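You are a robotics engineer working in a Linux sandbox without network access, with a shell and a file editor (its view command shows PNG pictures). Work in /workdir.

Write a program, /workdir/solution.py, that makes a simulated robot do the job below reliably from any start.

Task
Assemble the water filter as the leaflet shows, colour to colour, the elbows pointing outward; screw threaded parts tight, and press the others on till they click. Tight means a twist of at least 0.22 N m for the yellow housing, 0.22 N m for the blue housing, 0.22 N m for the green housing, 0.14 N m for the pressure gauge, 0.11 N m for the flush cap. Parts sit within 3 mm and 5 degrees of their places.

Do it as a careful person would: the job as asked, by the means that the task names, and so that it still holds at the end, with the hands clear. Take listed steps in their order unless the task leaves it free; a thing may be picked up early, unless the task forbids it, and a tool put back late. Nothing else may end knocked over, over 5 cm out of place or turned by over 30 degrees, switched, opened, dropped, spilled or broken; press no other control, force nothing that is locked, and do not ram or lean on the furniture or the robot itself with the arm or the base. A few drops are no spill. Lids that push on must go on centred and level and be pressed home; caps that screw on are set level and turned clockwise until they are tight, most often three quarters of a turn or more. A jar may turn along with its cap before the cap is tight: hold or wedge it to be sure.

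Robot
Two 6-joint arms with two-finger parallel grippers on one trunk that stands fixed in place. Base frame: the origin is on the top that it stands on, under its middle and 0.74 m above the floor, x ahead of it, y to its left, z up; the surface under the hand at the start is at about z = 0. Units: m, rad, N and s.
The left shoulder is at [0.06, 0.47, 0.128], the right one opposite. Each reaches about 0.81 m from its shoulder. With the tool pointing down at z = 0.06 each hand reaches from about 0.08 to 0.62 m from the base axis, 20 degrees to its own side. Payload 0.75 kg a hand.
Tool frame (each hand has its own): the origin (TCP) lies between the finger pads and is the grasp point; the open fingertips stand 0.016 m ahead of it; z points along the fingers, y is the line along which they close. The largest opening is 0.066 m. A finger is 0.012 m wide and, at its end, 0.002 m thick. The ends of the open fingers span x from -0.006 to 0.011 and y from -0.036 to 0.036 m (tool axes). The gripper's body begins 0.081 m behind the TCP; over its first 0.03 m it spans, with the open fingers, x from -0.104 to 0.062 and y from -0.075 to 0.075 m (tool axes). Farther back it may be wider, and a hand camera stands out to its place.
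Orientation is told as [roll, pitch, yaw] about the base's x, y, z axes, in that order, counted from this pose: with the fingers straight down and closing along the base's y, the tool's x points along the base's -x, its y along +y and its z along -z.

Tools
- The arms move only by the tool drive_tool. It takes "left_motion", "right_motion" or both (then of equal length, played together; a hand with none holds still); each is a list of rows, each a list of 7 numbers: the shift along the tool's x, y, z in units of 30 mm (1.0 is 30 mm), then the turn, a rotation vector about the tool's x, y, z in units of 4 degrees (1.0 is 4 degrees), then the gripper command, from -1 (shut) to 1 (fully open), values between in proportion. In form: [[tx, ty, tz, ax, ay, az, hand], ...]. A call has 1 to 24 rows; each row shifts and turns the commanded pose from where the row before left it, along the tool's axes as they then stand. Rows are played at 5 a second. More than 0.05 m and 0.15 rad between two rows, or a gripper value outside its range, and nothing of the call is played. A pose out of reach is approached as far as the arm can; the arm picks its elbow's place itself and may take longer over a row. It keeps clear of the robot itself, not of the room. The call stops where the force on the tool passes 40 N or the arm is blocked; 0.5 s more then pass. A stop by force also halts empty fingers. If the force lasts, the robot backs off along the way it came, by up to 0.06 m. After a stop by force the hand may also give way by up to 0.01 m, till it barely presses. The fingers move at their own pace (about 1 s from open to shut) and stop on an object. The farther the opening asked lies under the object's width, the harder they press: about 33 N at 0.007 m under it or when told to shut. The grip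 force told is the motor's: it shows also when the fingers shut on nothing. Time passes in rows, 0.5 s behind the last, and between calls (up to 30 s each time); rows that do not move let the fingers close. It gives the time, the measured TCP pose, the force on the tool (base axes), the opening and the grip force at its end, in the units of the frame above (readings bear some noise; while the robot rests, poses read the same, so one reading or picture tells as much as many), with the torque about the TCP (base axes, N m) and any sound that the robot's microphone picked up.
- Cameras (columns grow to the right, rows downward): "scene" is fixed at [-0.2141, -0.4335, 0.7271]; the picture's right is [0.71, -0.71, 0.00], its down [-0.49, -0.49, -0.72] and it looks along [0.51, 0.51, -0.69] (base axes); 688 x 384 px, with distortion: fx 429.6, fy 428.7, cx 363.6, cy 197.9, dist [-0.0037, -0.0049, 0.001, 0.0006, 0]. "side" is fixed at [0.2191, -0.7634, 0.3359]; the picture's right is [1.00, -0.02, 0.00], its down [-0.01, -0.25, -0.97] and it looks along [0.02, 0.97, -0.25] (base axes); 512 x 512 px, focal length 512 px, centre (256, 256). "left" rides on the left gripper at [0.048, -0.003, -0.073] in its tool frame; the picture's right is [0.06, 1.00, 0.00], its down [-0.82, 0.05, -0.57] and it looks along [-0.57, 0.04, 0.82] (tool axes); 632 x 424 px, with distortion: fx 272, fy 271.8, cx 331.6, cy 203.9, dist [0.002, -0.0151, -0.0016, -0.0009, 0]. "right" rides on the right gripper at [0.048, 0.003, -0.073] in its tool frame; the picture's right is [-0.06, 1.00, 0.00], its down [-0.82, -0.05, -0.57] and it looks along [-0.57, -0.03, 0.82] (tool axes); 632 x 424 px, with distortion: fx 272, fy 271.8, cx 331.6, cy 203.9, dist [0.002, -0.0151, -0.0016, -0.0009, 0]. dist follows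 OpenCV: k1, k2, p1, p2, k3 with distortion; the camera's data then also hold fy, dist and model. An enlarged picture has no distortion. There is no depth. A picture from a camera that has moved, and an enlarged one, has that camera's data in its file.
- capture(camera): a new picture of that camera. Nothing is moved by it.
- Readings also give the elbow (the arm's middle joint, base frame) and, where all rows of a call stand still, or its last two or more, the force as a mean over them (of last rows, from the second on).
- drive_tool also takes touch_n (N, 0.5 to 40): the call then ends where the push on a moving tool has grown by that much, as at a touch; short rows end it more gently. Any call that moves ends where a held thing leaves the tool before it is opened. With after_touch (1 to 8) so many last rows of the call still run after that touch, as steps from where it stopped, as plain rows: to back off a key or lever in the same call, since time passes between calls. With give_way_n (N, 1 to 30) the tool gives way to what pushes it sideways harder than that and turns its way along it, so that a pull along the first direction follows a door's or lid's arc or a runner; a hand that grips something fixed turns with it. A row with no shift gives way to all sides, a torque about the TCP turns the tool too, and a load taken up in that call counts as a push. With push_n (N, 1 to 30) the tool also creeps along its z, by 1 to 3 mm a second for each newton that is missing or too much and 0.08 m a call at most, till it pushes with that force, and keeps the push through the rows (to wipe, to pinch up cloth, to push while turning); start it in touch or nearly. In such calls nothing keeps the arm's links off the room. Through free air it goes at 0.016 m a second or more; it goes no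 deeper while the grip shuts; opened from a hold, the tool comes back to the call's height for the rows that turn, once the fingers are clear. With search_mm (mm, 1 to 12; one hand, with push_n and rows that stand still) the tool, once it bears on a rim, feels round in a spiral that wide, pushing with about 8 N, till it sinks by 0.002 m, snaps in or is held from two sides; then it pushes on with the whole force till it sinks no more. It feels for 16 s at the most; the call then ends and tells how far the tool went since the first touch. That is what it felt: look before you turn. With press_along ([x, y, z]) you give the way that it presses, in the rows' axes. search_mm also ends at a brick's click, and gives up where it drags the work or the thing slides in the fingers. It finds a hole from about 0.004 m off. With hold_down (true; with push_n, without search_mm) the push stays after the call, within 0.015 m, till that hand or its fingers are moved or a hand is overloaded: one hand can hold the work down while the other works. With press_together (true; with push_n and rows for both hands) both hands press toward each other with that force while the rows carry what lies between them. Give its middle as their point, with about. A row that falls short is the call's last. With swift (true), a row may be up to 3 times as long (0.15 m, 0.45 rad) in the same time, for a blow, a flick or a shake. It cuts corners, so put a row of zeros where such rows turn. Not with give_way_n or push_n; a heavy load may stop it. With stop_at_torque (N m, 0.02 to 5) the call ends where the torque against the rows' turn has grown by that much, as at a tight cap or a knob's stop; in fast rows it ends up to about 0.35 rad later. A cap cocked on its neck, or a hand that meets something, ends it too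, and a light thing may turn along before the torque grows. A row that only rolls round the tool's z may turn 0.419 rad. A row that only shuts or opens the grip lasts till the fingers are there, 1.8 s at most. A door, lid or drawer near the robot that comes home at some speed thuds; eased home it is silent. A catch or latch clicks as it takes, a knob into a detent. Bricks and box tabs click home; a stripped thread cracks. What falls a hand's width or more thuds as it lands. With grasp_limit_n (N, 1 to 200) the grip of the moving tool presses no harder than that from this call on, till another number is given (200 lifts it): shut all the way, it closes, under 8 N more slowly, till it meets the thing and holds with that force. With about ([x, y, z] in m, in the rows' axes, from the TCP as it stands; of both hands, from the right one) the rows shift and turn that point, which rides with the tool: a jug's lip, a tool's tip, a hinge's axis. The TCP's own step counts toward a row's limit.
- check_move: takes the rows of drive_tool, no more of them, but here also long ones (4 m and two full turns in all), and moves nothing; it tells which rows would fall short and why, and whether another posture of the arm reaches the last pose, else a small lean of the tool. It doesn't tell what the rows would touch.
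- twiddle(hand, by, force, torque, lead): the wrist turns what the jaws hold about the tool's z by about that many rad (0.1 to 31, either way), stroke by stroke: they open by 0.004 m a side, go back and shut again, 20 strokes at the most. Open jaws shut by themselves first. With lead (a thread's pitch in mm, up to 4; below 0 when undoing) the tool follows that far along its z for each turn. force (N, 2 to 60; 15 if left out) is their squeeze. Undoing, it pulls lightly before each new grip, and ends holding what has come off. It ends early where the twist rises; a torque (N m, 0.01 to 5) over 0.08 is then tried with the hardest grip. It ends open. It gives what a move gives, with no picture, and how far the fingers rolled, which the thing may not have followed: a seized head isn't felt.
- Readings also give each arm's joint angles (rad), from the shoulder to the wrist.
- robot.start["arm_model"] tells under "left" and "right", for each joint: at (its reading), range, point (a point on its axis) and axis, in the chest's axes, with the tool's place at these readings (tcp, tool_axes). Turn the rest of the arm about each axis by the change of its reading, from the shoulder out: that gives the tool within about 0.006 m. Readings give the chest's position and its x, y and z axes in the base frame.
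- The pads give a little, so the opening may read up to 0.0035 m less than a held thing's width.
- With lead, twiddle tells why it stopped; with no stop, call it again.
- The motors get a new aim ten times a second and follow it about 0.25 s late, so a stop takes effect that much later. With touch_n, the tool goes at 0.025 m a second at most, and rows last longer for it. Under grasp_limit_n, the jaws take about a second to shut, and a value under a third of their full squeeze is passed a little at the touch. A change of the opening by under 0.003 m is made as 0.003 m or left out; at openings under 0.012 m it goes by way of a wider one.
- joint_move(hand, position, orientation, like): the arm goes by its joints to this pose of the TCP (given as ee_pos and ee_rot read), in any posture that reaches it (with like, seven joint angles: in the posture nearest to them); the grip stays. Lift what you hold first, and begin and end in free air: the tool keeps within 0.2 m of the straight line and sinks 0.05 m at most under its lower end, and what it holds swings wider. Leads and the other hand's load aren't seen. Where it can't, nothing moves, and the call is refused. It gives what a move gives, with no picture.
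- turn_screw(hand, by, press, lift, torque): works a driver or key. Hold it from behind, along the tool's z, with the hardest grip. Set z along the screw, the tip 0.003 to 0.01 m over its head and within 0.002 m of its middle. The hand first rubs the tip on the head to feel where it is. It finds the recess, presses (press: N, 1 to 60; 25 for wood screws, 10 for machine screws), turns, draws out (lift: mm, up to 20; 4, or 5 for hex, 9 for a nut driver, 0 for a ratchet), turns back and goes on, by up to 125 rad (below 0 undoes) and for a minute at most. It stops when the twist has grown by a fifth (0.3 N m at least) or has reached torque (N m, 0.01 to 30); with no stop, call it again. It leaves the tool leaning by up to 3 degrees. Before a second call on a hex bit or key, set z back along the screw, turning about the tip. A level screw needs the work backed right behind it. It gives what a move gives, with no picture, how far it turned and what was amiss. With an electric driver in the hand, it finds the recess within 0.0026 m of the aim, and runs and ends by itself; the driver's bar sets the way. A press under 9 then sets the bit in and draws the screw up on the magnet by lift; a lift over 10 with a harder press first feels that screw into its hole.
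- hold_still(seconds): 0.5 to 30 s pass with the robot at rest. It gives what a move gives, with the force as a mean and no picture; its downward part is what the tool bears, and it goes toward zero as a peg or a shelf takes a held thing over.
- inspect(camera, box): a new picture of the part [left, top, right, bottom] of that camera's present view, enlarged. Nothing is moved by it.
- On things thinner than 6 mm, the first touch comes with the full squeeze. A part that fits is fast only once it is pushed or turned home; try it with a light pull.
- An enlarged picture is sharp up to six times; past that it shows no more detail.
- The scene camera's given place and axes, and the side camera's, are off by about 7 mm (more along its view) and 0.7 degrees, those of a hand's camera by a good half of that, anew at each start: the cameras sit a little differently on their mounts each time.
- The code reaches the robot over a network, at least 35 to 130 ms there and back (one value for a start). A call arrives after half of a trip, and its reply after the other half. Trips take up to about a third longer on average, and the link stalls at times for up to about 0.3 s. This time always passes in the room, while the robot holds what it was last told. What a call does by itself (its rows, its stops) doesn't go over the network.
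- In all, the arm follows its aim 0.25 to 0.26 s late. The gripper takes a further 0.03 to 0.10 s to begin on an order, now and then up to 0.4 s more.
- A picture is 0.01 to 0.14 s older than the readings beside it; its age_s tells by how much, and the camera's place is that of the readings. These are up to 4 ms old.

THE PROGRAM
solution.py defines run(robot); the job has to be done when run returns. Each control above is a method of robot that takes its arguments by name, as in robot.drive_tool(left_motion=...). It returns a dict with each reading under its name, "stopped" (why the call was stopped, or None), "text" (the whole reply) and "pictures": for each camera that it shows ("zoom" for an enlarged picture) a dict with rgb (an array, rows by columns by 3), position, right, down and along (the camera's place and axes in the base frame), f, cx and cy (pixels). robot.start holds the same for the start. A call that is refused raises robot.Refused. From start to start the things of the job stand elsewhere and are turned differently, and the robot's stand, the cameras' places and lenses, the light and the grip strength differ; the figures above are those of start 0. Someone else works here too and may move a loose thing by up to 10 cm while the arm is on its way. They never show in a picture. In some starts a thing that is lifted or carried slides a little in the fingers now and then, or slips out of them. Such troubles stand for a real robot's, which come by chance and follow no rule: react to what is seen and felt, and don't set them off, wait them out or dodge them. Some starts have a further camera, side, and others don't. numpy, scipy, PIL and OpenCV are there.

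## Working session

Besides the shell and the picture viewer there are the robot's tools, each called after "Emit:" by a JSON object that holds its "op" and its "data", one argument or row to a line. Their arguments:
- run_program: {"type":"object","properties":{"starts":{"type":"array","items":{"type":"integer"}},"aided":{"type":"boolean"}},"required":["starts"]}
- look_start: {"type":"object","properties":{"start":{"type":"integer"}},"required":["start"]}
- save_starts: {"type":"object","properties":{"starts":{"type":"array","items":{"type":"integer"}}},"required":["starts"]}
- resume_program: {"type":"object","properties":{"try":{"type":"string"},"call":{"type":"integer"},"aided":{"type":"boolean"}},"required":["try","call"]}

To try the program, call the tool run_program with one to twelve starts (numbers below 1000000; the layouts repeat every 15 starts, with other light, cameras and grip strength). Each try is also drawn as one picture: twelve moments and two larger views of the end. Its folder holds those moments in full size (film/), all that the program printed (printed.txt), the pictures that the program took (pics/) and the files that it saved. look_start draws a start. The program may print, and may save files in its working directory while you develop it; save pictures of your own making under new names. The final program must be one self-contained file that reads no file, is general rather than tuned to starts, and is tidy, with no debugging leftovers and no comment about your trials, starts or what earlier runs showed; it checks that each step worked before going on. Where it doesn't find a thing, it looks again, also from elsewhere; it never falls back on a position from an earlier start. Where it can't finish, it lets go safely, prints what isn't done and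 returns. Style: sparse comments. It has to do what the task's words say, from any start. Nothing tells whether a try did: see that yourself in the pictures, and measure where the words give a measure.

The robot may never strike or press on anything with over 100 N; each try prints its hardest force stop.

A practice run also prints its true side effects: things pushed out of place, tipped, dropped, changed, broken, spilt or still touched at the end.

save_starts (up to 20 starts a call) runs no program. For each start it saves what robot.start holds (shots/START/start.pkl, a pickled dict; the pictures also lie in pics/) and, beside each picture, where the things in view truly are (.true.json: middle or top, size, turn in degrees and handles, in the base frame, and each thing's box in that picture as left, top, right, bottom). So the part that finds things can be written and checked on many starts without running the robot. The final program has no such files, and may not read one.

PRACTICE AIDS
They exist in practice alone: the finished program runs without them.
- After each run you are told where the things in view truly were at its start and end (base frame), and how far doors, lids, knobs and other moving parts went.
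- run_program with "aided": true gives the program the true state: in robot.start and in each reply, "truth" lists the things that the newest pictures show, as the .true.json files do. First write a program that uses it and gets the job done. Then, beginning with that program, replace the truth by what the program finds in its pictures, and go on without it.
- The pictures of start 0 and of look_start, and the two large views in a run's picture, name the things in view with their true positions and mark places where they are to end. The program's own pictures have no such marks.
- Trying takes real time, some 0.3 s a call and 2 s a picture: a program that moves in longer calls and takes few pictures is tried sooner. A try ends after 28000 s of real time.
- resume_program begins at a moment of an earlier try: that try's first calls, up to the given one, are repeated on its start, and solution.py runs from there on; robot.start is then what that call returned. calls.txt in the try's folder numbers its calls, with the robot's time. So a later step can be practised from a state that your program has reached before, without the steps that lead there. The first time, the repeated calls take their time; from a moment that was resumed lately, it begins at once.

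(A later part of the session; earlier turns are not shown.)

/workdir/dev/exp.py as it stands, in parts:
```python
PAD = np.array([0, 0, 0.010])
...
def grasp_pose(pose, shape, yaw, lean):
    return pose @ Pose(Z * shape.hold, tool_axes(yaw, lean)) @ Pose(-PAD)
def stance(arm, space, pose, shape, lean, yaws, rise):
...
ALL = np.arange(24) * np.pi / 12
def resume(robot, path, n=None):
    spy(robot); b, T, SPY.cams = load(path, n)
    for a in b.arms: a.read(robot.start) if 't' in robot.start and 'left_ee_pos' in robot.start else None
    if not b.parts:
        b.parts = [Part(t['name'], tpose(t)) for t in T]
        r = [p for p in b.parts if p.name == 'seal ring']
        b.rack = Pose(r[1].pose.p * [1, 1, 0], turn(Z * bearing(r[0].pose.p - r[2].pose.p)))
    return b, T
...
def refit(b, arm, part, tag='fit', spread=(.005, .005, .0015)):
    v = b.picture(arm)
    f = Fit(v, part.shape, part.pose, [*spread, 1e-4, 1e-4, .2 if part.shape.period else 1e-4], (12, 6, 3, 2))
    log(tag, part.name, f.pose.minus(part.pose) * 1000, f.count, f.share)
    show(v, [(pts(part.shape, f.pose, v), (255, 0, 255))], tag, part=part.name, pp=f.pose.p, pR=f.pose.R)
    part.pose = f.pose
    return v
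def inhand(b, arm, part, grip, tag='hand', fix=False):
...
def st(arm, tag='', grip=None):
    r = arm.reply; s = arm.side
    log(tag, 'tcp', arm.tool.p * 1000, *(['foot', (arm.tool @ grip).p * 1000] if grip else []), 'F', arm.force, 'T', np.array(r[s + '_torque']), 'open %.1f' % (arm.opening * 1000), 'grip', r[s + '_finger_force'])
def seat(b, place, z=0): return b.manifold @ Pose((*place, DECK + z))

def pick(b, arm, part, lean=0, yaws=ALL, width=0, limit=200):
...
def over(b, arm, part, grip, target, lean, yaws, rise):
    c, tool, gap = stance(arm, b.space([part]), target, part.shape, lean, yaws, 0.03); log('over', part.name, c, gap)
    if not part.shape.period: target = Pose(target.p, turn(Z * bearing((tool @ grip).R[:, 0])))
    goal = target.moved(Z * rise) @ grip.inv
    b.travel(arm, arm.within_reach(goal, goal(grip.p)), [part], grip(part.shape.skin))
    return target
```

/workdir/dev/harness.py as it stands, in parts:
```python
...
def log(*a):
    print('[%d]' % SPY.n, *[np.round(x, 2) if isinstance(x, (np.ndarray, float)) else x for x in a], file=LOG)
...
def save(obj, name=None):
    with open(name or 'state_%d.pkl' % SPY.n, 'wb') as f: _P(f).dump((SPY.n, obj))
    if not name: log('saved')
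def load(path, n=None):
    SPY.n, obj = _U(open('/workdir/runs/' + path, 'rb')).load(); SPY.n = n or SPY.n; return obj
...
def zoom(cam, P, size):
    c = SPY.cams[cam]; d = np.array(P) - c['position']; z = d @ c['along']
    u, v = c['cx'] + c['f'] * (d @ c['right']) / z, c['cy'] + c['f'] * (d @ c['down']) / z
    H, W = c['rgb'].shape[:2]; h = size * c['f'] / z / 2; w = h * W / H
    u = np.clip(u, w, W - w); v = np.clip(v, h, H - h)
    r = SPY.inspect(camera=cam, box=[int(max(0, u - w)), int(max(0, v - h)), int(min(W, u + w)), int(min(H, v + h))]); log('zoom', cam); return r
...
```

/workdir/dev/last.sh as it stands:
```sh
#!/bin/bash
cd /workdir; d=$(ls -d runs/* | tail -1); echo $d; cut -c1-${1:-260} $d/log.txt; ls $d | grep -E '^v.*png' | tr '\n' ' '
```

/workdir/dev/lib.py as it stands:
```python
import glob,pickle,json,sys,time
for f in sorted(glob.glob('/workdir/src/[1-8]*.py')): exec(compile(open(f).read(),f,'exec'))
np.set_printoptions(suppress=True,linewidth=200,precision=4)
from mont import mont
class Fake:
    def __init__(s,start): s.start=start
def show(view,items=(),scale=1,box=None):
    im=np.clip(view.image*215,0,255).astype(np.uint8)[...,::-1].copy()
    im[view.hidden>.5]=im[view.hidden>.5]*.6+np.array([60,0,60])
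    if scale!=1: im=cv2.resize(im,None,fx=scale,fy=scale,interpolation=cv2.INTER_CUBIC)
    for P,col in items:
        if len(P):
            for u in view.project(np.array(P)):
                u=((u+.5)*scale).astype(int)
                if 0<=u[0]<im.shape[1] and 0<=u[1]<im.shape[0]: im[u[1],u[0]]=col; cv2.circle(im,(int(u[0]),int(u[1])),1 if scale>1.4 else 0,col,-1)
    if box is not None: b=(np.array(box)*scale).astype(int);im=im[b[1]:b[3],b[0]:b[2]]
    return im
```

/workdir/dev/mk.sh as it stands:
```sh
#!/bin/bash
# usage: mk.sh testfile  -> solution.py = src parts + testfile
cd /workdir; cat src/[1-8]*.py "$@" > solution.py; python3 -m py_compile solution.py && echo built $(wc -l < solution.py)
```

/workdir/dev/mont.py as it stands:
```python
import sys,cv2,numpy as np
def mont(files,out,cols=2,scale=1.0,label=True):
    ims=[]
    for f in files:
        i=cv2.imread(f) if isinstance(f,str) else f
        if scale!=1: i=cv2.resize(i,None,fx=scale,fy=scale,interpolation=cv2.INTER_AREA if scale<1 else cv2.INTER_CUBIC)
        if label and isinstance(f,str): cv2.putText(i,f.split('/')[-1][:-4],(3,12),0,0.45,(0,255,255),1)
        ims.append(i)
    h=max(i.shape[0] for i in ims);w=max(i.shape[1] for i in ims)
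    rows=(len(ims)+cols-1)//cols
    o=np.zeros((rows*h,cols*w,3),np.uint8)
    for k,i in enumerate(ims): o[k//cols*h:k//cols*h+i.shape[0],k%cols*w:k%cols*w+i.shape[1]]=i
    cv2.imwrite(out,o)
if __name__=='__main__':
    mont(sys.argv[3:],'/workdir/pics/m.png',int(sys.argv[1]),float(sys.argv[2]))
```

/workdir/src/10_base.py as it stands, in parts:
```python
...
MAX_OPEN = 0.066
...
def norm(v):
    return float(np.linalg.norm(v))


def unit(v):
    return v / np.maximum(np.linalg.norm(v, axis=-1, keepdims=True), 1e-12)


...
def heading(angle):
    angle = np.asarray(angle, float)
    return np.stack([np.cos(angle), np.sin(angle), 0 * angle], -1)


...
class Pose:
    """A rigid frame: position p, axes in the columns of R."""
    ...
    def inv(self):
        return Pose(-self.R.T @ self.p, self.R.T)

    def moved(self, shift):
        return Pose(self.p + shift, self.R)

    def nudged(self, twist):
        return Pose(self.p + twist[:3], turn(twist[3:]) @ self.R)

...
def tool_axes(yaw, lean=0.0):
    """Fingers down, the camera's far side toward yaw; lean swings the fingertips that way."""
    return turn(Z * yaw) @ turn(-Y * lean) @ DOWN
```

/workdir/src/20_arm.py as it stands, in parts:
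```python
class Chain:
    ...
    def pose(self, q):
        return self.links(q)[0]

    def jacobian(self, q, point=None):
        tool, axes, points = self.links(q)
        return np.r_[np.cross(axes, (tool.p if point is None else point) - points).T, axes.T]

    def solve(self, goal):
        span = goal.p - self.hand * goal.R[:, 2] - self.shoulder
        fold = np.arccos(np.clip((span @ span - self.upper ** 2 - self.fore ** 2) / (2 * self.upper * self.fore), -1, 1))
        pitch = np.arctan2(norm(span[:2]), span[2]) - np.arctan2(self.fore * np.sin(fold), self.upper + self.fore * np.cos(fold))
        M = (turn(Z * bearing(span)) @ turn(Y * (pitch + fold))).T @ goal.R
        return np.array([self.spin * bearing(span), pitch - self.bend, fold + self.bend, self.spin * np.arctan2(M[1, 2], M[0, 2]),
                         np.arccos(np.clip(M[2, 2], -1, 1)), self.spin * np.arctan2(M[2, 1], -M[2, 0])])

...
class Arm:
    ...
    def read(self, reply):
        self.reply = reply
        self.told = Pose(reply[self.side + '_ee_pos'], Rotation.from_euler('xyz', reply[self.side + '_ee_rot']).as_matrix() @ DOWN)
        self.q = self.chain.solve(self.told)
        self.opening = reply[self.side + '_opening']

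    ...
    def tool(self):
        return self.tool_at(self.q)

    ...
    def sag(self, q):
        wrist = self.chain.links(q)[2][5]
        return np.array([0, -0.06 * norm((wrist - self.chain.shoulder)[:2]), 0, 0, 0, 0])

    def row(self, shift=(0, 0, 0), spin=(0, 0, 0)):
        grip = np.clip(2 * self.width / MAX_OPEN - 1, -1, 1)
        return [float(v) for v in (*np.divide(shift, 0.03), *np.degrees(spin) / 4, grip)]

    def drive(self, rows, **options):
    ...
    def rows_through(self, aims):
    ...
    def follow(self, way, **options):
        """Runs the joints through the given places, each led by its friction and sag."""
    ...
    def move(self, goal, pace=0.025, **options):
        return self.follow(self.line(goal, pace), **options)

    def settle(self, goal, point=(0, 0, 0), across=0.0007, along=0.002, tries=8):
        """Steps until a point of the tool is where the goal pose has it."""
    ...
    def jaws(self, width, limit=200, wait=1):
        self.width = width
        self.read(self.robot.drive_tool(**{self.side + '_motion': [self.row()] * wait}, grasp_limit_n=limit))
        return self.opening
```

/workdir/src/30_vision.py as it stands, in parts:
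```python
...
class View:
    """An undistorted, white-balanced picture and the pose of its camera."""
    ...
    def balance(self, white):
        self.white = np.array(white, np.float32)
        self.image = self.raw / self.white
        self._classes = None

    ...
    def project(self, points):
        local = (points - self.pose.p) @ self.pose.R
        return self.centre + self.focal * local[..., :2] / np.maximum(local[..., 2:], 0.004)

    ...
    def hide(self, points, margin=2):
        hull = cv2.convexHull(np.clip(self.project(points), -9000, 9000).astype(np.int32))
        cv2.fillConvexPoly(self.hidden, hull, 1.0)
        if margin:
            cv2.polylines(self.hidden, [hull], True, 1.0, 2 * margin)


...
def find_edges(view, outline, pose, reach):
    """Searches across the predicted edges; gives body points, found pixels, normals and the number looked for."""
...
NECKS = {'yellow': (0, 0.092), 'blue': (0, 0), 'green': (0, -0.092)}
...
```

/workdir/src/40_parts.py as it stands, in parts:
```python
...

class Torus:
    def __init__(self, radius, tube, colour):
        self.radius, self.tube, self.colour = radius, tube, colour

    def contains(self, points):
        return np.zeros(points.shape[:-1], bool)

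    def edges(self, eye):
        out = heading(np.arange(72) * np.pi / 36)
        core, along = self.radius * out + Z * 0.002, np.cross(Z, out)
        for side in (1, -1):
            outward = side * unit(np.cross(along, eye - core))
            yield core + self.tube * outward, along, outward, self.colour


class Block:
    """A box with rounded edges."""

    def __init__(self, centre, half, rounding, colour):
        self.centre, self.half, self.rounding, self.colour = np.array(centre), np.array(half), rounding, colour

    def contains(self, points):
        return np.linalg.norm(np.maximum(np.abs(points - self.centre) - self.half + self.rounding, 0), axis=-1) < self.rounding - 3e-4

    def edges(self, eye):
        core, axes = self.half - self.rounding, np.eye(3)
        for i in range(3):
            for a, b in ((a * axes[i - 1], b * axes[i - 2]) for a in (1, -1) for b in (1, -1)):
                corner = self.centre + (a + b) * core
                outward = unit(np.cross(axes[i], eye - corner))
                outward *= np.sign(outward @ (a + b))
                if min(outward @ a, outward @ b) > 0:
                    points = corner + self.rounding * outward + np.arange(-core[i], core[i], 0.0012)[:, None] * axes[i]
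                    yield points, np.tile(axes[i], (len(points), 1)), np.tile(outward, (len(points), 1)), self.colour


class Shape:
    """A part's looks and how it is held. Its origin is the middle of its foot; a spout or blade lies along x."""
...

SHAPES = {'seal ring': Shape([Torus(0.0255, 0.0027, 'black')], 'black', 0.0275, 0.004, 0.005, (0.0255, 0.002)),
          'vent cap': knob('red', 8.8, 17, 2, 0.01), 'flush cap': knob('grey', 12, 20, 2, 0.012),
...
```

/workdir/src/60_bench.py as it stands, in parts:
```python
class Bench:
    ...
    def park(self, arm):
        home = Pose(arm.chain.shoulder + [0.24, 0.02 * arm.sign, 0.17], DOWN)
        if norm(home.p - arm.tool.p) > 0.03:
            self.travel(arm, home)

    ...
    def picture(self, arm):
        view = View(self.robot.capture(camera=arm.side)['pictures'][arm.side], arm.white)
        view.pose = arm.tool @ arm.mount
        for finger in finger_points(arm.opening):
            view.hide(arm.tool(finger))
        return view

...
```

View /workdir/pics/m.png

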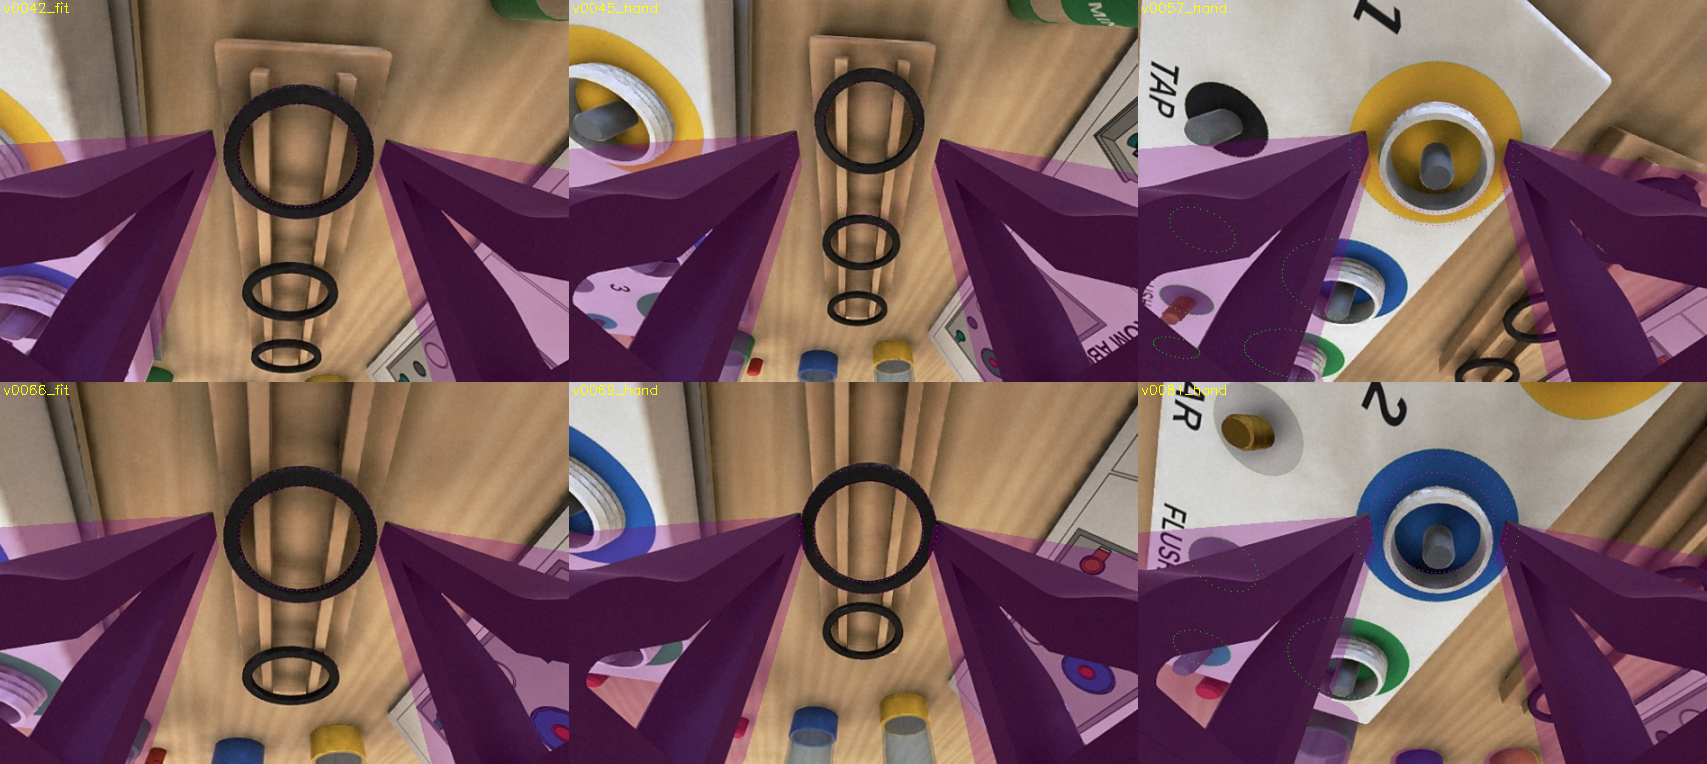

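```bash
cd /workdir; python3 - <<'E'
s=open('dev/exp.py').read()
s=s.replace("    return pose @ Pose(Z * shape.hold, tool_axes(yaw, lean)) @ Pose(-PAD)","    return pose @ Pose(Z * shape.hold, tool_axes(yaw, lean)) @ Pose(-PAD + Y * getattr(shape, 'aside', 0))")
open('dev/exp.py','w').write(s)
s=open('src/40_parts.py').read()
s=s.replace("'black', 0.0275, 0.004, 0.005, (0.0255, 0.002))","'black', 0.0275, 0.004, 0.0045, (0.0255, 0.002), 0.004)")
open('src/40_parts.py','w').write(s)
E
cat > dev/e2.py <<'E'
def run(robot):
    b, T = resume(robot, '011_start6/state_34.pkl')
    for i, (arm, colour) in enumerate(((b.arms[0], 'yellow'), (b.arms[0], 'blue'), (b.arms[1], 'green'))):
        if i == 2: b.park(b.arms[0])
        ring = b.parts[i]; ring.pose = Pose(ring.pose.p, b.rack.R); ring.shape.aside = [.0255, .0255, -.0255][i]
        lean = [0, 0, .3][i]
        grip, g0 = pick(b, arm, ring, lean, [np.pi / 2, -np.pi / 2])
        target = over(b, arm, ring, grip, seat(b, NECKS[colour]), lean, ALL, .025)
        grip = inhand(b, arm, ring, grip, fix=True)
        goal = target.moved(Z * .02) @ grip.inv
        arm.settle(goal, grip.p, tries=4); st(arm, 'above', grip); log(target.p * 1000)
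        for z in [(.015,), (.015, .011, .007), (.015,)][i]:
            arm.move(target.moved(Z * z) @ grip.inv, .003); st(arm, 'z', grip); inhand(b, arm, ring, grip, fix=True)
        arm.jaws(.014); arm.move(arm.tool.moved(Z * .04), .012)
        ring.pose = target; arm.jaws(MAX_OPEN); refit(b, arm, ring, 'end', (.003, .003, .005))
        zoom('scene', target.p, .08)
    b.park(arm)
    save((b, T, SPY.cams))
E
dev/mk.sh dev/harness.py dev/exp.py dev/e2.py
```

```text
built 969
```

Emit:
{"op": "resume_program", "data": {
  "try": "011_start6",
  "call": 34
}}

```text
start 6: the program ran to its end; ended at 133 s after 75 calls; force stops 0; side effects: none; picture: runs/014_start6/film.png
truly, at the start (base frame, m): seal ring middle [0.422, 0.154, 0.029], turned -77.0 degrees; seal ring middle [0.442, 0.068, 0.029], turned -77.0 degrees; seal ring middle [0.461, -0.018, 0.029], turned -77.0 degrees; yellow cartridge middle [0.403, 0.361, 0.05], turned -109.0 degrees; yellow housing middle [0.545, -0.158, 0.063], turned -74.0 degrees; vent cap middle [0.154, -0.083, 0.009], turned -65.0 degrees; blue cartridge middle [0.264, 0.342, 0.05], turned -124.0 degrees; blue housing middle [0.454, -0.214, 0.063], turned -113.0 degrees; vent cap middle [0.368, -0.246, 0.009], turned -98.0 degrees; green cartridge middle [0.484, 0.233, 0.05], turned -83.0 degrees; green housing middle [0.337, -0.183, 0.063], turned -62.0 degrees; vent cap middle [0.24, -0.167, 0.009], turned -70.0 degrees; orange elbow middle [0.307, 0.28, 0.019], turned -157.0 degrees; teal elbow middle [0.413, 0.257, 0.019], turned 25.0 degrees; tap grip middle [0.16, 0.16, 0.015], turned 11.0 degrees; pressure gauge middle [0.131, 0.238, 0.016], turned -120.0 degrees
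truly, at the end (base frame, m): seal ring middle [0.312, 0.132, 0.038], turned -146.0 degrees; seal ring middle [0.312, 0.04, 0.038], turned -152.0 degrees; seal ring middle [0.312, -0.052, 0.038], turned -20.0 degrees; yellow cartridge middle [0.403, 0.361, 0.05], turned -109.0 degrees; yellow housing middle [0.545, -0.158, 0.063], turned -74.0 degrees; vent cap middle [0.154, -0.083, 0.009], turned -65.0 degrees; blue cartridge middle [0.264, 0.342, 0.05], turned -124.0 degrees; blue housing middle [0.454, -0.214, 0.063], turned -113.0 degrees; vent cap middle [0.368, -0.246, 0.009], turned -98.0 degrees; green cartridge middle [0.484, 0.233, 0.05], turned -83.0 degrees; green housing middle [0.337, -0.183, 0.063], turned -62.0 degrees; vent cap middle [0.24, -0.167, 0.009], turned -70.0 degrees; orange elbow middle [0.307, 0.28, 0.019], turned -157.0 degrees; teal elbow middle [0.413, 0.257, 0.019], turned 25.0 degrees; tap grip middle [0.16, 0.16, 0.015], turned 11.0 degrees; pressure gauge middle [0.131, 0.238, 0.016], turned -120.0 degrees
```

```bash
cd /workdir; dev/last.sh; d=$(ls -d runs/* | tail -1); ls $d/pics | grep zoom.png
```

```text
runs/014_start6
[34] pick seal ring 2.83 0.01
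[36] fit seal ring [ 2.33  2.37 -1.78  0.   -0.    0.  ] 76 0.72
[41]  tcp [419.08 181.28  39.37] F [-0.5  0.4  2. ] T [-0.02  0.07  0.01] open 28.2 grip 0.0
[42] fit seal ring [ 0.34  0.19  0.78 -0.    0.   -0.  ] 55 0.57
[43] shut tcp [419.08 181.28  39.37] F [ 0.88 -0.24  2.7 ] T [0.02 0.16 0.01] open 5.1 grip 33.0
[44] lifted tcp [418.58 181.52  77.48] F [ 1.2  0.3 -4.3] T [-0.15 -0.08  0.03] open 4.8 grip 33.2
[45] hand seal ring foot moved (tool) [ 1.65  0.78 -1.44  4.4  24.09  0.  ] 43 0.64
[45] over seal ring 22.73 -0.01
[47] hand seal ring foot moved (tool) [-0.13 -0.   -0.1   0.37  0.29 -0.  ] 43 0.64
[47]    fix [-0.54 -0.77 -0.37  1.23  1.1  -3.36] 63 0.83
[51] above tcp [329.78 150.9   65.4 ] foot [311.52 134.36  52.19] F [ 3.33 -4.73 -1.94] T [-0.19 -0.07  0.06] open 4.8 grip 33.2
[51] [312.27 134.52  36.02]
[52] z tcp [329.71 151.16  65.37] foot [311.38 134.65  52.23] F [ 3.7 -5.6  4.8] T [ 0.16  0.09 -0.05] open 4.8 grip 32.8
[53] hand seal ring foot moved (tool) [-0.05 -0.    0.07  4.36  0.77  0.  ] 43 0.64
[53]    fix [ 0.21  0.05  0.18  0.36  0.52 -1.5 ] 58 0.84
[57] end seal ring [ 0.26 -1.1  -3.35 -0.   -0.    0.  ] 66 0.47
[58] zoom scene
[58] pick seal ring 2.89 0.01
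[60] fit seal ring [ 1.64  1.59 -2.02 -0.    0.   -0.  ] 72 0.67
[62]  tcp [437.73  94.77  38.38] F [ 2.2 -2.7  2.1] T [ 0.19  0.09 -0.01] open 28.2 grip 0.1
[63] fit seal ring [0.29 0.4  0.79 0.   0.   0.  ] 50 0.53
[64] shut tcp [437.63  94.67  37.58] F [-1.8   1.37  1.63] T [-0.01 -0.13  0.02] open 4.8 grip 32.7
[65] lifted tcp [437.14  94.74  73.12] F [ 1.4 -1.8 -4.5] T [-0.19 -0.09 -0.01] open 4.8 grip 33.1
[66] hand seal ring foot moved (tool) [ 1.69  0.93 -2.88  5.75 33.28  0.01] 40 0.6
[66] over seal ring 22.72 -0.01
[68] hand seal ring foot moved (tool) [-0.21 -0.14  0.04 -3.86 -7.36  0.  ] 46 0.7
[68]    fix [-0.33 -0.05 -0.21  0.92  0.09  4.45] 69 0.72
[72] above tcp [334.91  54.78  62.69] foot [313.01  43.39  50.91] F [ 1.3  0.4 -3.4] T [-0.13 -0.13  0.  ] open 4.8 grip 33.5
[72] [312.59  42.52  36.02]
[73] z tcp [335.69  53.96  62.39] foot [313.82  42.53  50.57] F [ 5.4 -7.6  0.6] T [ 0.21  0.02 -0.02] open 4.8 grip 32.8
[74] hand seal ring foot moved (tool) [-0.05 -0.03 -0.08 -4.71 -2.37  0.  ] 43 0.65
[74]    fix [-0.05  0.2   0.39  2.36 -1.08  0.91] 52 0.63
[75] z tcp [336.5   53.65  61.34] foot [314.62  42.2   49.55] F [ 6.3 -8.2  2.8] T [0.16 0.06 0.  ] open 4.8 grip 33.0
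[76] hand seal ring foot moved (tool) [-0.07 -0.03 -0.1  -4.56 -4.05  0.  ] 46 0.7
[76]    fix [ 0.2  -0.18 -0.1   0.53  0.65 -1.84] 52 0.7
[77] z tcp [338.24  53.62  57.91] foot [316.44  42.02  46.14] F [ 1.9  2.1 11.6] T [ 0.17  0.25 -0.13] open 4.8 grip 32.5
[78] hand seal ring foot moved (tool) [  0.04   0.17  -0.09 -10.    32.53   0.  ] 46 0.69
[78]    fix [ 0.05 -0.07  0.13 -0.06  2.1  -1.16] 55 0.81
[82] end seal ring [ 2.79 -3.82  0.06 -0.    0.   -0.  ] 47 0.34
[83] zoom scene
[84] pick seal ring 3.91 0.01
[86] fit seal ring [ 2.22  4.05 -2.52 -0.   -0.   -0.  ] 75 0.64
[91]  tcp [465.53 -40.76  35.86] F [ 9.4 11.9 -0.9] T [-0.06  0.08 -0.02] open 28.2 grip 0.5
[92] fit seal ring [0.73 0.4  0.69 0.   0.   0.  ] 50 0.56
[93] shut tcp [463.61 -39.26  36.05] F [ 9.36 11.14 -0.65] T [ 0.11  0.06 -0.01] open 4.8 grip 32.9
[94] lifted tcp [463.01 -39.56  71.86] F [ 0.9  1.7 -4.3] T [ 0.12 -0.14  0.1 ] open 4.8 grip 32.5
[95] hand seal ring foot moved (tool) [ 1.31 -0.98 -3.54  5.6  37.5   0.01] 33 0.52
[95] over seal ring 21.07 -0.0
[97] hand seal ring foot moved (tool) [ 0.17 -0.1  -0.33 -1.64  0.81 -0.  ] 35 0.55
[97]    fix [ 0.19  0.   -0.11  0.29  1.8   2.36] 124 0.85
[101] above tcp [333.66 -63.06  66.39] foot [312.78 -50.27  55.74] F [-1.4 -2.   2.9] T [-0.09  0.1   0.01] open 4.8 grip 32.7
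[101] [312.92 -49.48  36.02]
[102] z tcp [333.78 -62.58  65.9 ] foot [312.92 -49.76  55.26] F [-1.4 -2.1 12.8] T [-0.3   0.28  0.05] open 4.8 grip 32.5
[103] hand seal ring foot moved (tool) [ 0.01 -0.09 -0.06 -0.5   4.34  0.  ] 35 0.55
[103]    fix [ 0.13  0.27 -0.12 -0.19  0.95  0.92] 113 0.82
[107] end seal ring [ 0.69  3.22 -3.69 -0.   -0.   -0.  ] 55 0.38
[108] zoom scene
[109] saved
v0036_fit.png v0042_fit.png v0045_hand.png v0047_hand.png v0053_hand.png v0057_end.png v0060_fit.png v0063_fit.png v0066_hand.png v0068_hand.png v0074_hand.png v0076_hand.png v0078_hand.png v0082_end.png v0086_fit.png v0092_fit.png v0095_hand.png v0097_hand.png v0103_hand.png v0107_end.png 071_zoom.png
100_zoom.png
128_zoom.png
```

```bash
cd /workdir; d=runs/014_start6; python3 dev/mont.py 3 0.95 $d/v0036*.png $d/v0045*.png $d/v0053*.png $d/v0057*.png $d/v0103*.png $d/pics/128_zoom.png
```

```text
(no output)
```

View /workdir/pics/m.png

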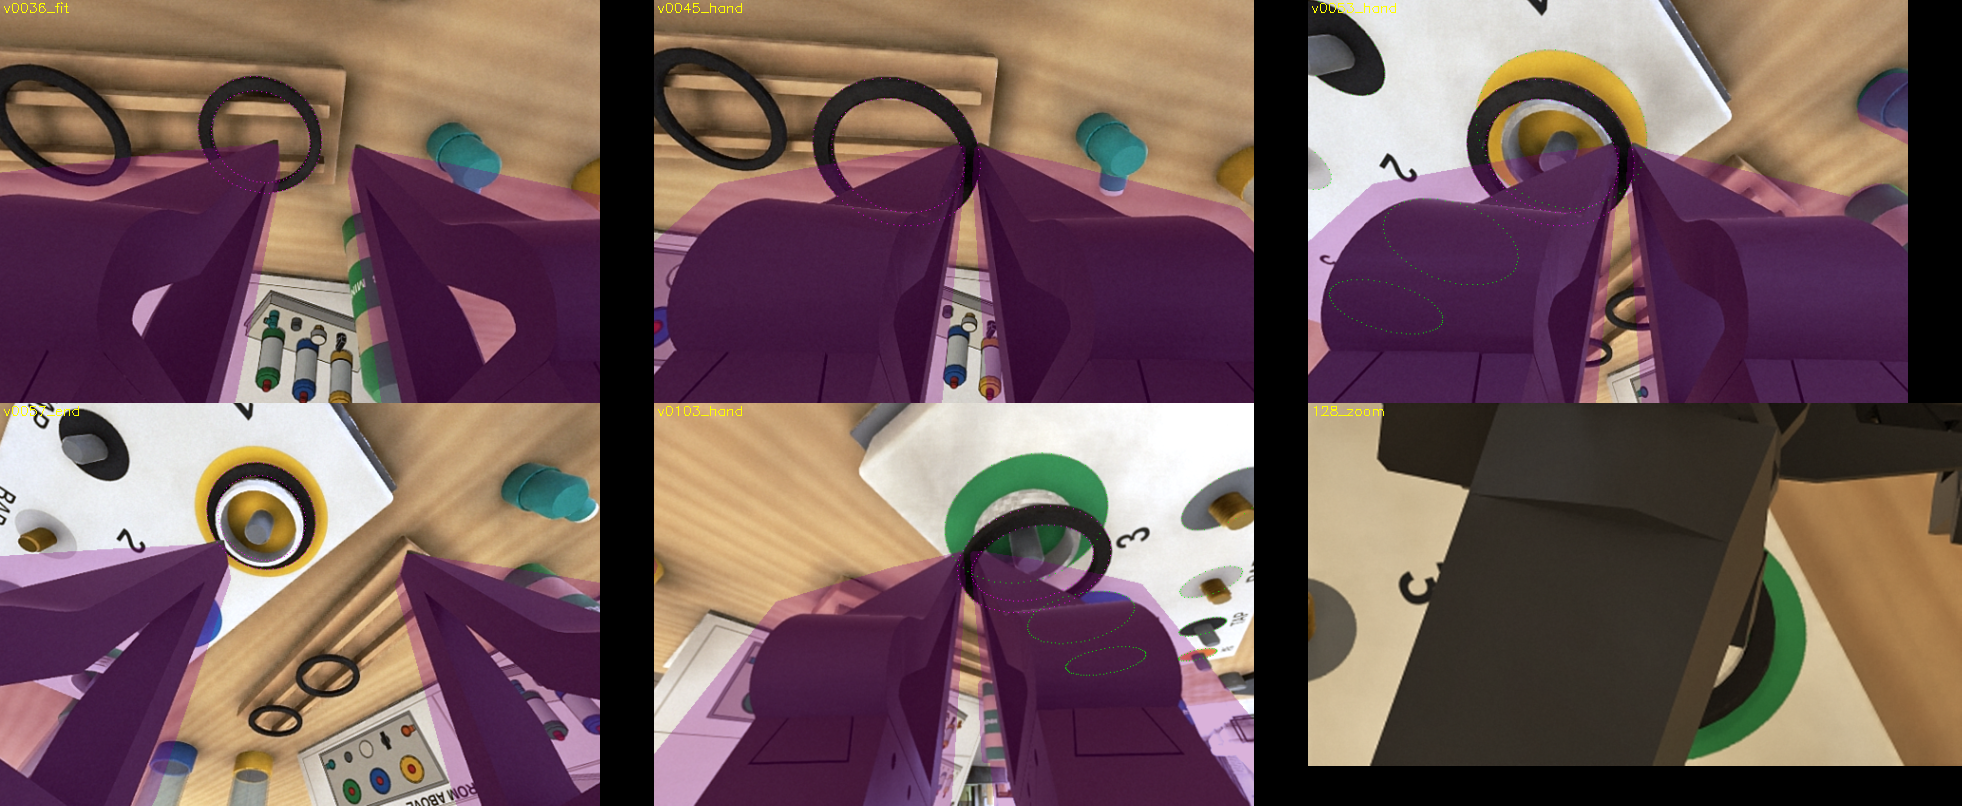

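```bash
cd /workdir/dev; cat > dims.py <<'E'
from lib import *
from scipy.optimize import least_squares
def loadview(f):
    d=pickle.load(open(f,'rb'));v=View.__new__(View);v.raw=d['raw'].astype(np.float32);v.size=np.array(v.raw.shape[1::-1]);v.focal=d['focal'];v.centre=d['centre'];v.balance(d['white']);v.pose=Pose(d['p'],d['R']);v.hidden=d['hidden'].astype(np.float32);v.d=d;v.f=f
    if 'pp' in d: v.part=Pose(d['pp'],d['pR'])
    return v
def tune(make,x0,views,zs,prior=3.,yaw=False,reaches=(8,5,3,3,2)):
    x=np.array(x0,float);P=[Pose([*v.part.p[:2],z],v.part.R) for v,z in zip(views,zs)];n=len(x)
    for reach in reaches:
        obs=[]
        for v,p in zip(views,P):
            o=make(x)(p.inv(v.pose.p));pt,px,nm,w=find_edges(v,o,p,reach);obs.append((pt,px,nm,np.array(o.points)))
        rows=[];ms=[]
        for k,(v,p,(pt,px,nm,allp)) in enumerate(zip(views,P,obs)):
            u=v.project(p(pt));J=np.zeros((len(pt),n+3*len(views)))
            for i in range(n):
                y=x.copy();y[i]+=.02;q=np.array(make(y)(p.inv(v.pose.p)).points)
                idx=np.linalg.norm(pt[:,None]-q[None],axis=2).argmin(1);dq=q[idx]-pt;dq[np.linalg.norm(dq,axis=1)>1e-4]=0
                J[:,i]=((v.project(p(pt+dq))-u)*nm).sum(1)/.02
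            for i,tw in enumerate(([1e-5,0,0,0,0,0],[0,1e-5,0,0,0,0],[0,0,0,0,0,1e-3*yaw])):
                J[:,n+3*k+i]=((v.project(p.nudged(np.array(tw))(pt))-u)*nm).sum(1)/.01
            rows.append(J);ms.append(((px-u)*nm).sum(1))
        J=np.concatenate(rows);m=np.concatenate(ms);s=np.zeros(J.shape[1])
        for it in range(8):
            w=1/(1+((m-J@s)/max(.6,reach/4))**2)**1.5
            s=np.linalg.solve(J.T@(J*w[:,None])+np.eye(len(s))/prior**2,J.T@(w*m))
        x+=s[:n];P=[p.nudged(np.r_[s[n+3*k:n+3*k+2]*1e-3,0,0,0,s[n+3*k+2]*.1*yaw]) for k,p in enumerate(P)]
    print(x.round(2),'n',len(m),'inl',(np.abs(m-J@s)<.9).mean().round(2),'med',np.median(np.abs(m-J@s)).round(2))
    return x,P
E
cat > d1.py <<'E'
from dims import *
import glob
V=[loadview(f) for f in sorted(glob.glob('/workdir/runs/01[34]_start6/v*fit.pkl'))]
class T2(Torus):
    def __init__(s,x): s.R,s.a,s.h,s.r,s.z=np.array(x)/1000;s.colour='black'
    def edges(self, eye):
        out = heading(np.arange(72) * np.pi / 36)
        core, along = self.R * out + Z * self.z, np.cross(Z, out)
        for side in (1, -1):
            o = side * unit(np.cross(along, eye - core))
            yield core + self.r * o+np.sign((o*out).sum(1))[:,None]*out*(self.a-self.r)+np.sign(o[:,2:])*Z*(self.h-self.r), along, o, self.colour
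mk=lambda x:Shape([T2(x)],'black',.0275,.004,0,0)
x,P=tune(mk,[25.5,2.7,2.,1.,2],V,[.027]*len(V))
x,P=tune(lambda x:mk([*x[:4],2]),[25.5,2.7,2.,1.],V,[.027]*len(V))
x,P=tune(lambda x:mk([x[0],x[1],x[1],x[1],x[2]]),[25.5,2.7,2],V,[.027]*len(V))
for p in P: print(p.p*1000)
E
python3 d1.py
```

```text
[24.65  2.65  1.53  0.14  2.69] n 1169 inl 0.96 med 0.18
[24.82  2.67  1.54  0.13] n 1167 inl 0.95 med 0.17
[24.6   2.89  2.87] n 1164 inl 0.92 med 0.29
[423.0042 156.8846  27.    ]
[423.2384 157.1172  27.    ]
[441.7799  70.095   27.    ]
[442.6742  69.9387  27.    ]
[422.7402 156.7496  27.    ]
[423.0321 156.9959  27.    ]
[442.0262  69.9036  27.    ]
[442.1348  70.4549  27.    ]
[461.1252 -15.2043  27.    ]
[460.8407 -15.2047  27.    ]
```

```bash
cd /workdir; python3 - <<'E'
s=open('src/40_parts.py').read()
a=s.index("class Torus:");b=s.index("class Block:")
s=s[:a]+'''class Washer:
    def __init__(self, inner, outer, thickness, colour):
        self.radii, self.thickness, self.colour = (inner, outer), thickness, colour

    def contains(self, points):
        return np.zeros(points.shape[:-1], bool)

    def edges(self, eye):
        out = heading(np.arange(72) * np.pi / 36)
        core, along = np.mean(self.radii) * out + Z * 0.002, np.cross(Z, out)
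        for side in (1, -1):
            outward = side * unit(np.cross(along, eye - core))
            wide = np.sign((outward * out).sum(1))[:, None] * out * np.diff(self.radii)
            yield core + (wide + np.sign(outward[:, 2:]) * Z * self.thickness) / 2, along, outward, self.colour


'''+s[b:]
s=s.replace("Torus(0.0255, 0.0027, 'black')","Washer(0.0221, 0.0274, 0.0031, 'black')")
open('src/40_parts.py','w').write(s)
s=open('src/60_bench.py').read()
s=s.replace("""            view.hide(arm.tool(finger))""","""            for section in (0, 4, 8):
                view.hide(arm.tool(finger[section:section + 8]))""")
open('src/60_bench.py','w').write(s)
E
cat > dev/e3.py <<'E'
def own_press(arm, grip, force, steps=6):
    q0 = arm.q.copy(); J = arm.chain.jacobian(q0, (arm.tool @ grip).p)
    lead = J[2] * -1 / arm.STIFFNESS
    for f in np.linspace(0, force, steps + 1)[1:]:
        aim = arm.q + arm.sag(arm.q) + lead * f + np.sign(lead) * arm.FRICTION * np.array([0, 1, 1, 0, 1, 0])
        rows = arm.rows_through([aim]); arm.aim = aim; arm.drive(rows + [arm.row()] * 2); st(arm, 'own %.0f' % f, grip)
def run(robot):
    b, T = resume(robot, '014_start6/state_109.pkl')
    for i, (arm, colour) in enumerate(((b.arms[0], 'yellow'), (b.arms[0], 'blue'), (b.arms[0], 'green'))):
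        part = [p for p in b.parts if p.name == colour + ' cartridge'][0]
        lean = [0, 0, .3][i]
        grip, g0 = pick(b, arm, part, lean)
        target = over(b, arm, part, grip, seat(b, NECKS[colour]), lean, ALL, .035)
        grip = inhand(b, arm, part, grip, fix=True)
        goal = target.moved(Z * .025) @ grip.inv
        arm.settle(goal, grip.p, tries=4); st(arm, 'above', grip); log(target.p * 1000)
        grip = inhand(b, arm, part, grip, fix=True)
        for z in (.019, .015, .011, .007, .003):
            arm.move(target.moved(Z * z) @ grip.inv, .003); st(arm, 'z', grip)
        inhand(b, arm, part, grip, fix=True)
        if i == 0:
            for f in (8, 16, 25):
                arm.drive([arm.row()] * 6, push_n=f); st(arm, 'push', grip)
            arm.aim = arm.q + arm.sag(arm.q)
        else:
            own_press(arm, grip, 27)
        inhand(b, arm, part, grip, fix=True)
        if i: arm.follow([arm.q]); st(arm, 'relax', grip)
        arm.jaws(.05); st(arm, 'open', grip); arm.move(arm.tool.moved(Z * .04), .012); st(arm, 'up')
        part.pose = target; refit(b, arm, part, 'end', (.003, .003, .005))
    b.park(arm)
    save((b, T, SPY.cams))
E
dev/mk.sh dev/harness.py dev/exp.py dev/e3.py
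```

```text
built 985
```

Emit:
{"op": "resume_program", "data": {
  "try": "014_start6",
  "call": 109
}}

```text
start 6: the program ran to its end; ended at 236 s after 96 calls; force stops 0; side effects: none; picture: runs/015_start6/film.png
truly, at the start (base frame, m): seal ring middle [0.422, 0.154, 0.029], turned -77.0 degrees; seal ring middle [0.442, 0.068, 0.029], turned -77.0 degrees; seal ring middle [0.461, -0.018, 0.029], turned -77.0 degrees; yellow cartridge middle [0.403, 0.361, 0.05], turned -109.0 degrees; yellow housing middle [0.545, -0.158, 0.063], turned -74.0 degrees; vent cap middle [0.154, -0.083, 0.009], turned -65.0 degrees; blue cartridge middle [0.264, 0.342, 0.05], turned -124.0 degrees; blue housing middle [0.454, -0.214, 0.063], turned -113.0 degrees; vent cap middle [0.368, -0.246, 0.009], turned -98.0 degrees; green cartridge middle [0.484, 0.233, 0.05], turned -83.0 degrees; green housing middle [0.337, -0.183, 0.063], turned -62.0 degrees; vent cap middle [0.24, -0.167, 0.009], turned -70.0 degrees; orange elbow middle [0.307, 0.28, 0.019], turned -157.0 degrees; teal elbow middle [0.413, 0.257, 0.019], turned 25.0 degrees; tap grip middle [0.16, 0.16, 0.015], turned 11.0 degrees; pressure gauge middle [0.131, 0.238, 0.016], turned -120.0 degrees
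truly, at the end (base frame, m): seal ring middle [0.312, 0.132, 0.038], turned -146.0 degrees; seal ring middle [0.312, 0.04, 0.038], turned -152.0 degrees; seal ring middle [0.312, -0.052, 0.038], turned -20.0 degrees; yellow cartridge middle [0.324, 0.227, 0.016], turned -97.0 degrees; yellow housing middle [0.545, -0.158, 0.063], turned -74.0 degrees; vent cap middle [0.154, -0.083, 0.009], turned -65.0 degrees; blue cartridge middle [0.311, 0.044, 0.09], turned -151.0 degrees; blue housing middle [0.454, -0.214, 0.063], turned -113.0 degrees; vent cap middle [0.368, -0.246, 0.009], turned -98.0 degrees; green cartridge middle [0.312, -0.051, 0.09], turned -119.0 degrees; green housing middle [0.337, -0.183, 0.063], turned -62.0 degrees; vent cap middle [0.24, -0.167, 0.009], turned -70.0 degrees; orange elbow middle [0.307, 0.28, 0.019], turned -157.0 degrees; teal elbow middle [0.413, 0.257, 0.019], turned 25.0 degrees; tap grip middle [0.16, 0.16, 0.015], turned 11.0 degrees; pressure gauge middle [0.131, 0.238, 0.016], turned -120.0 degrees
```

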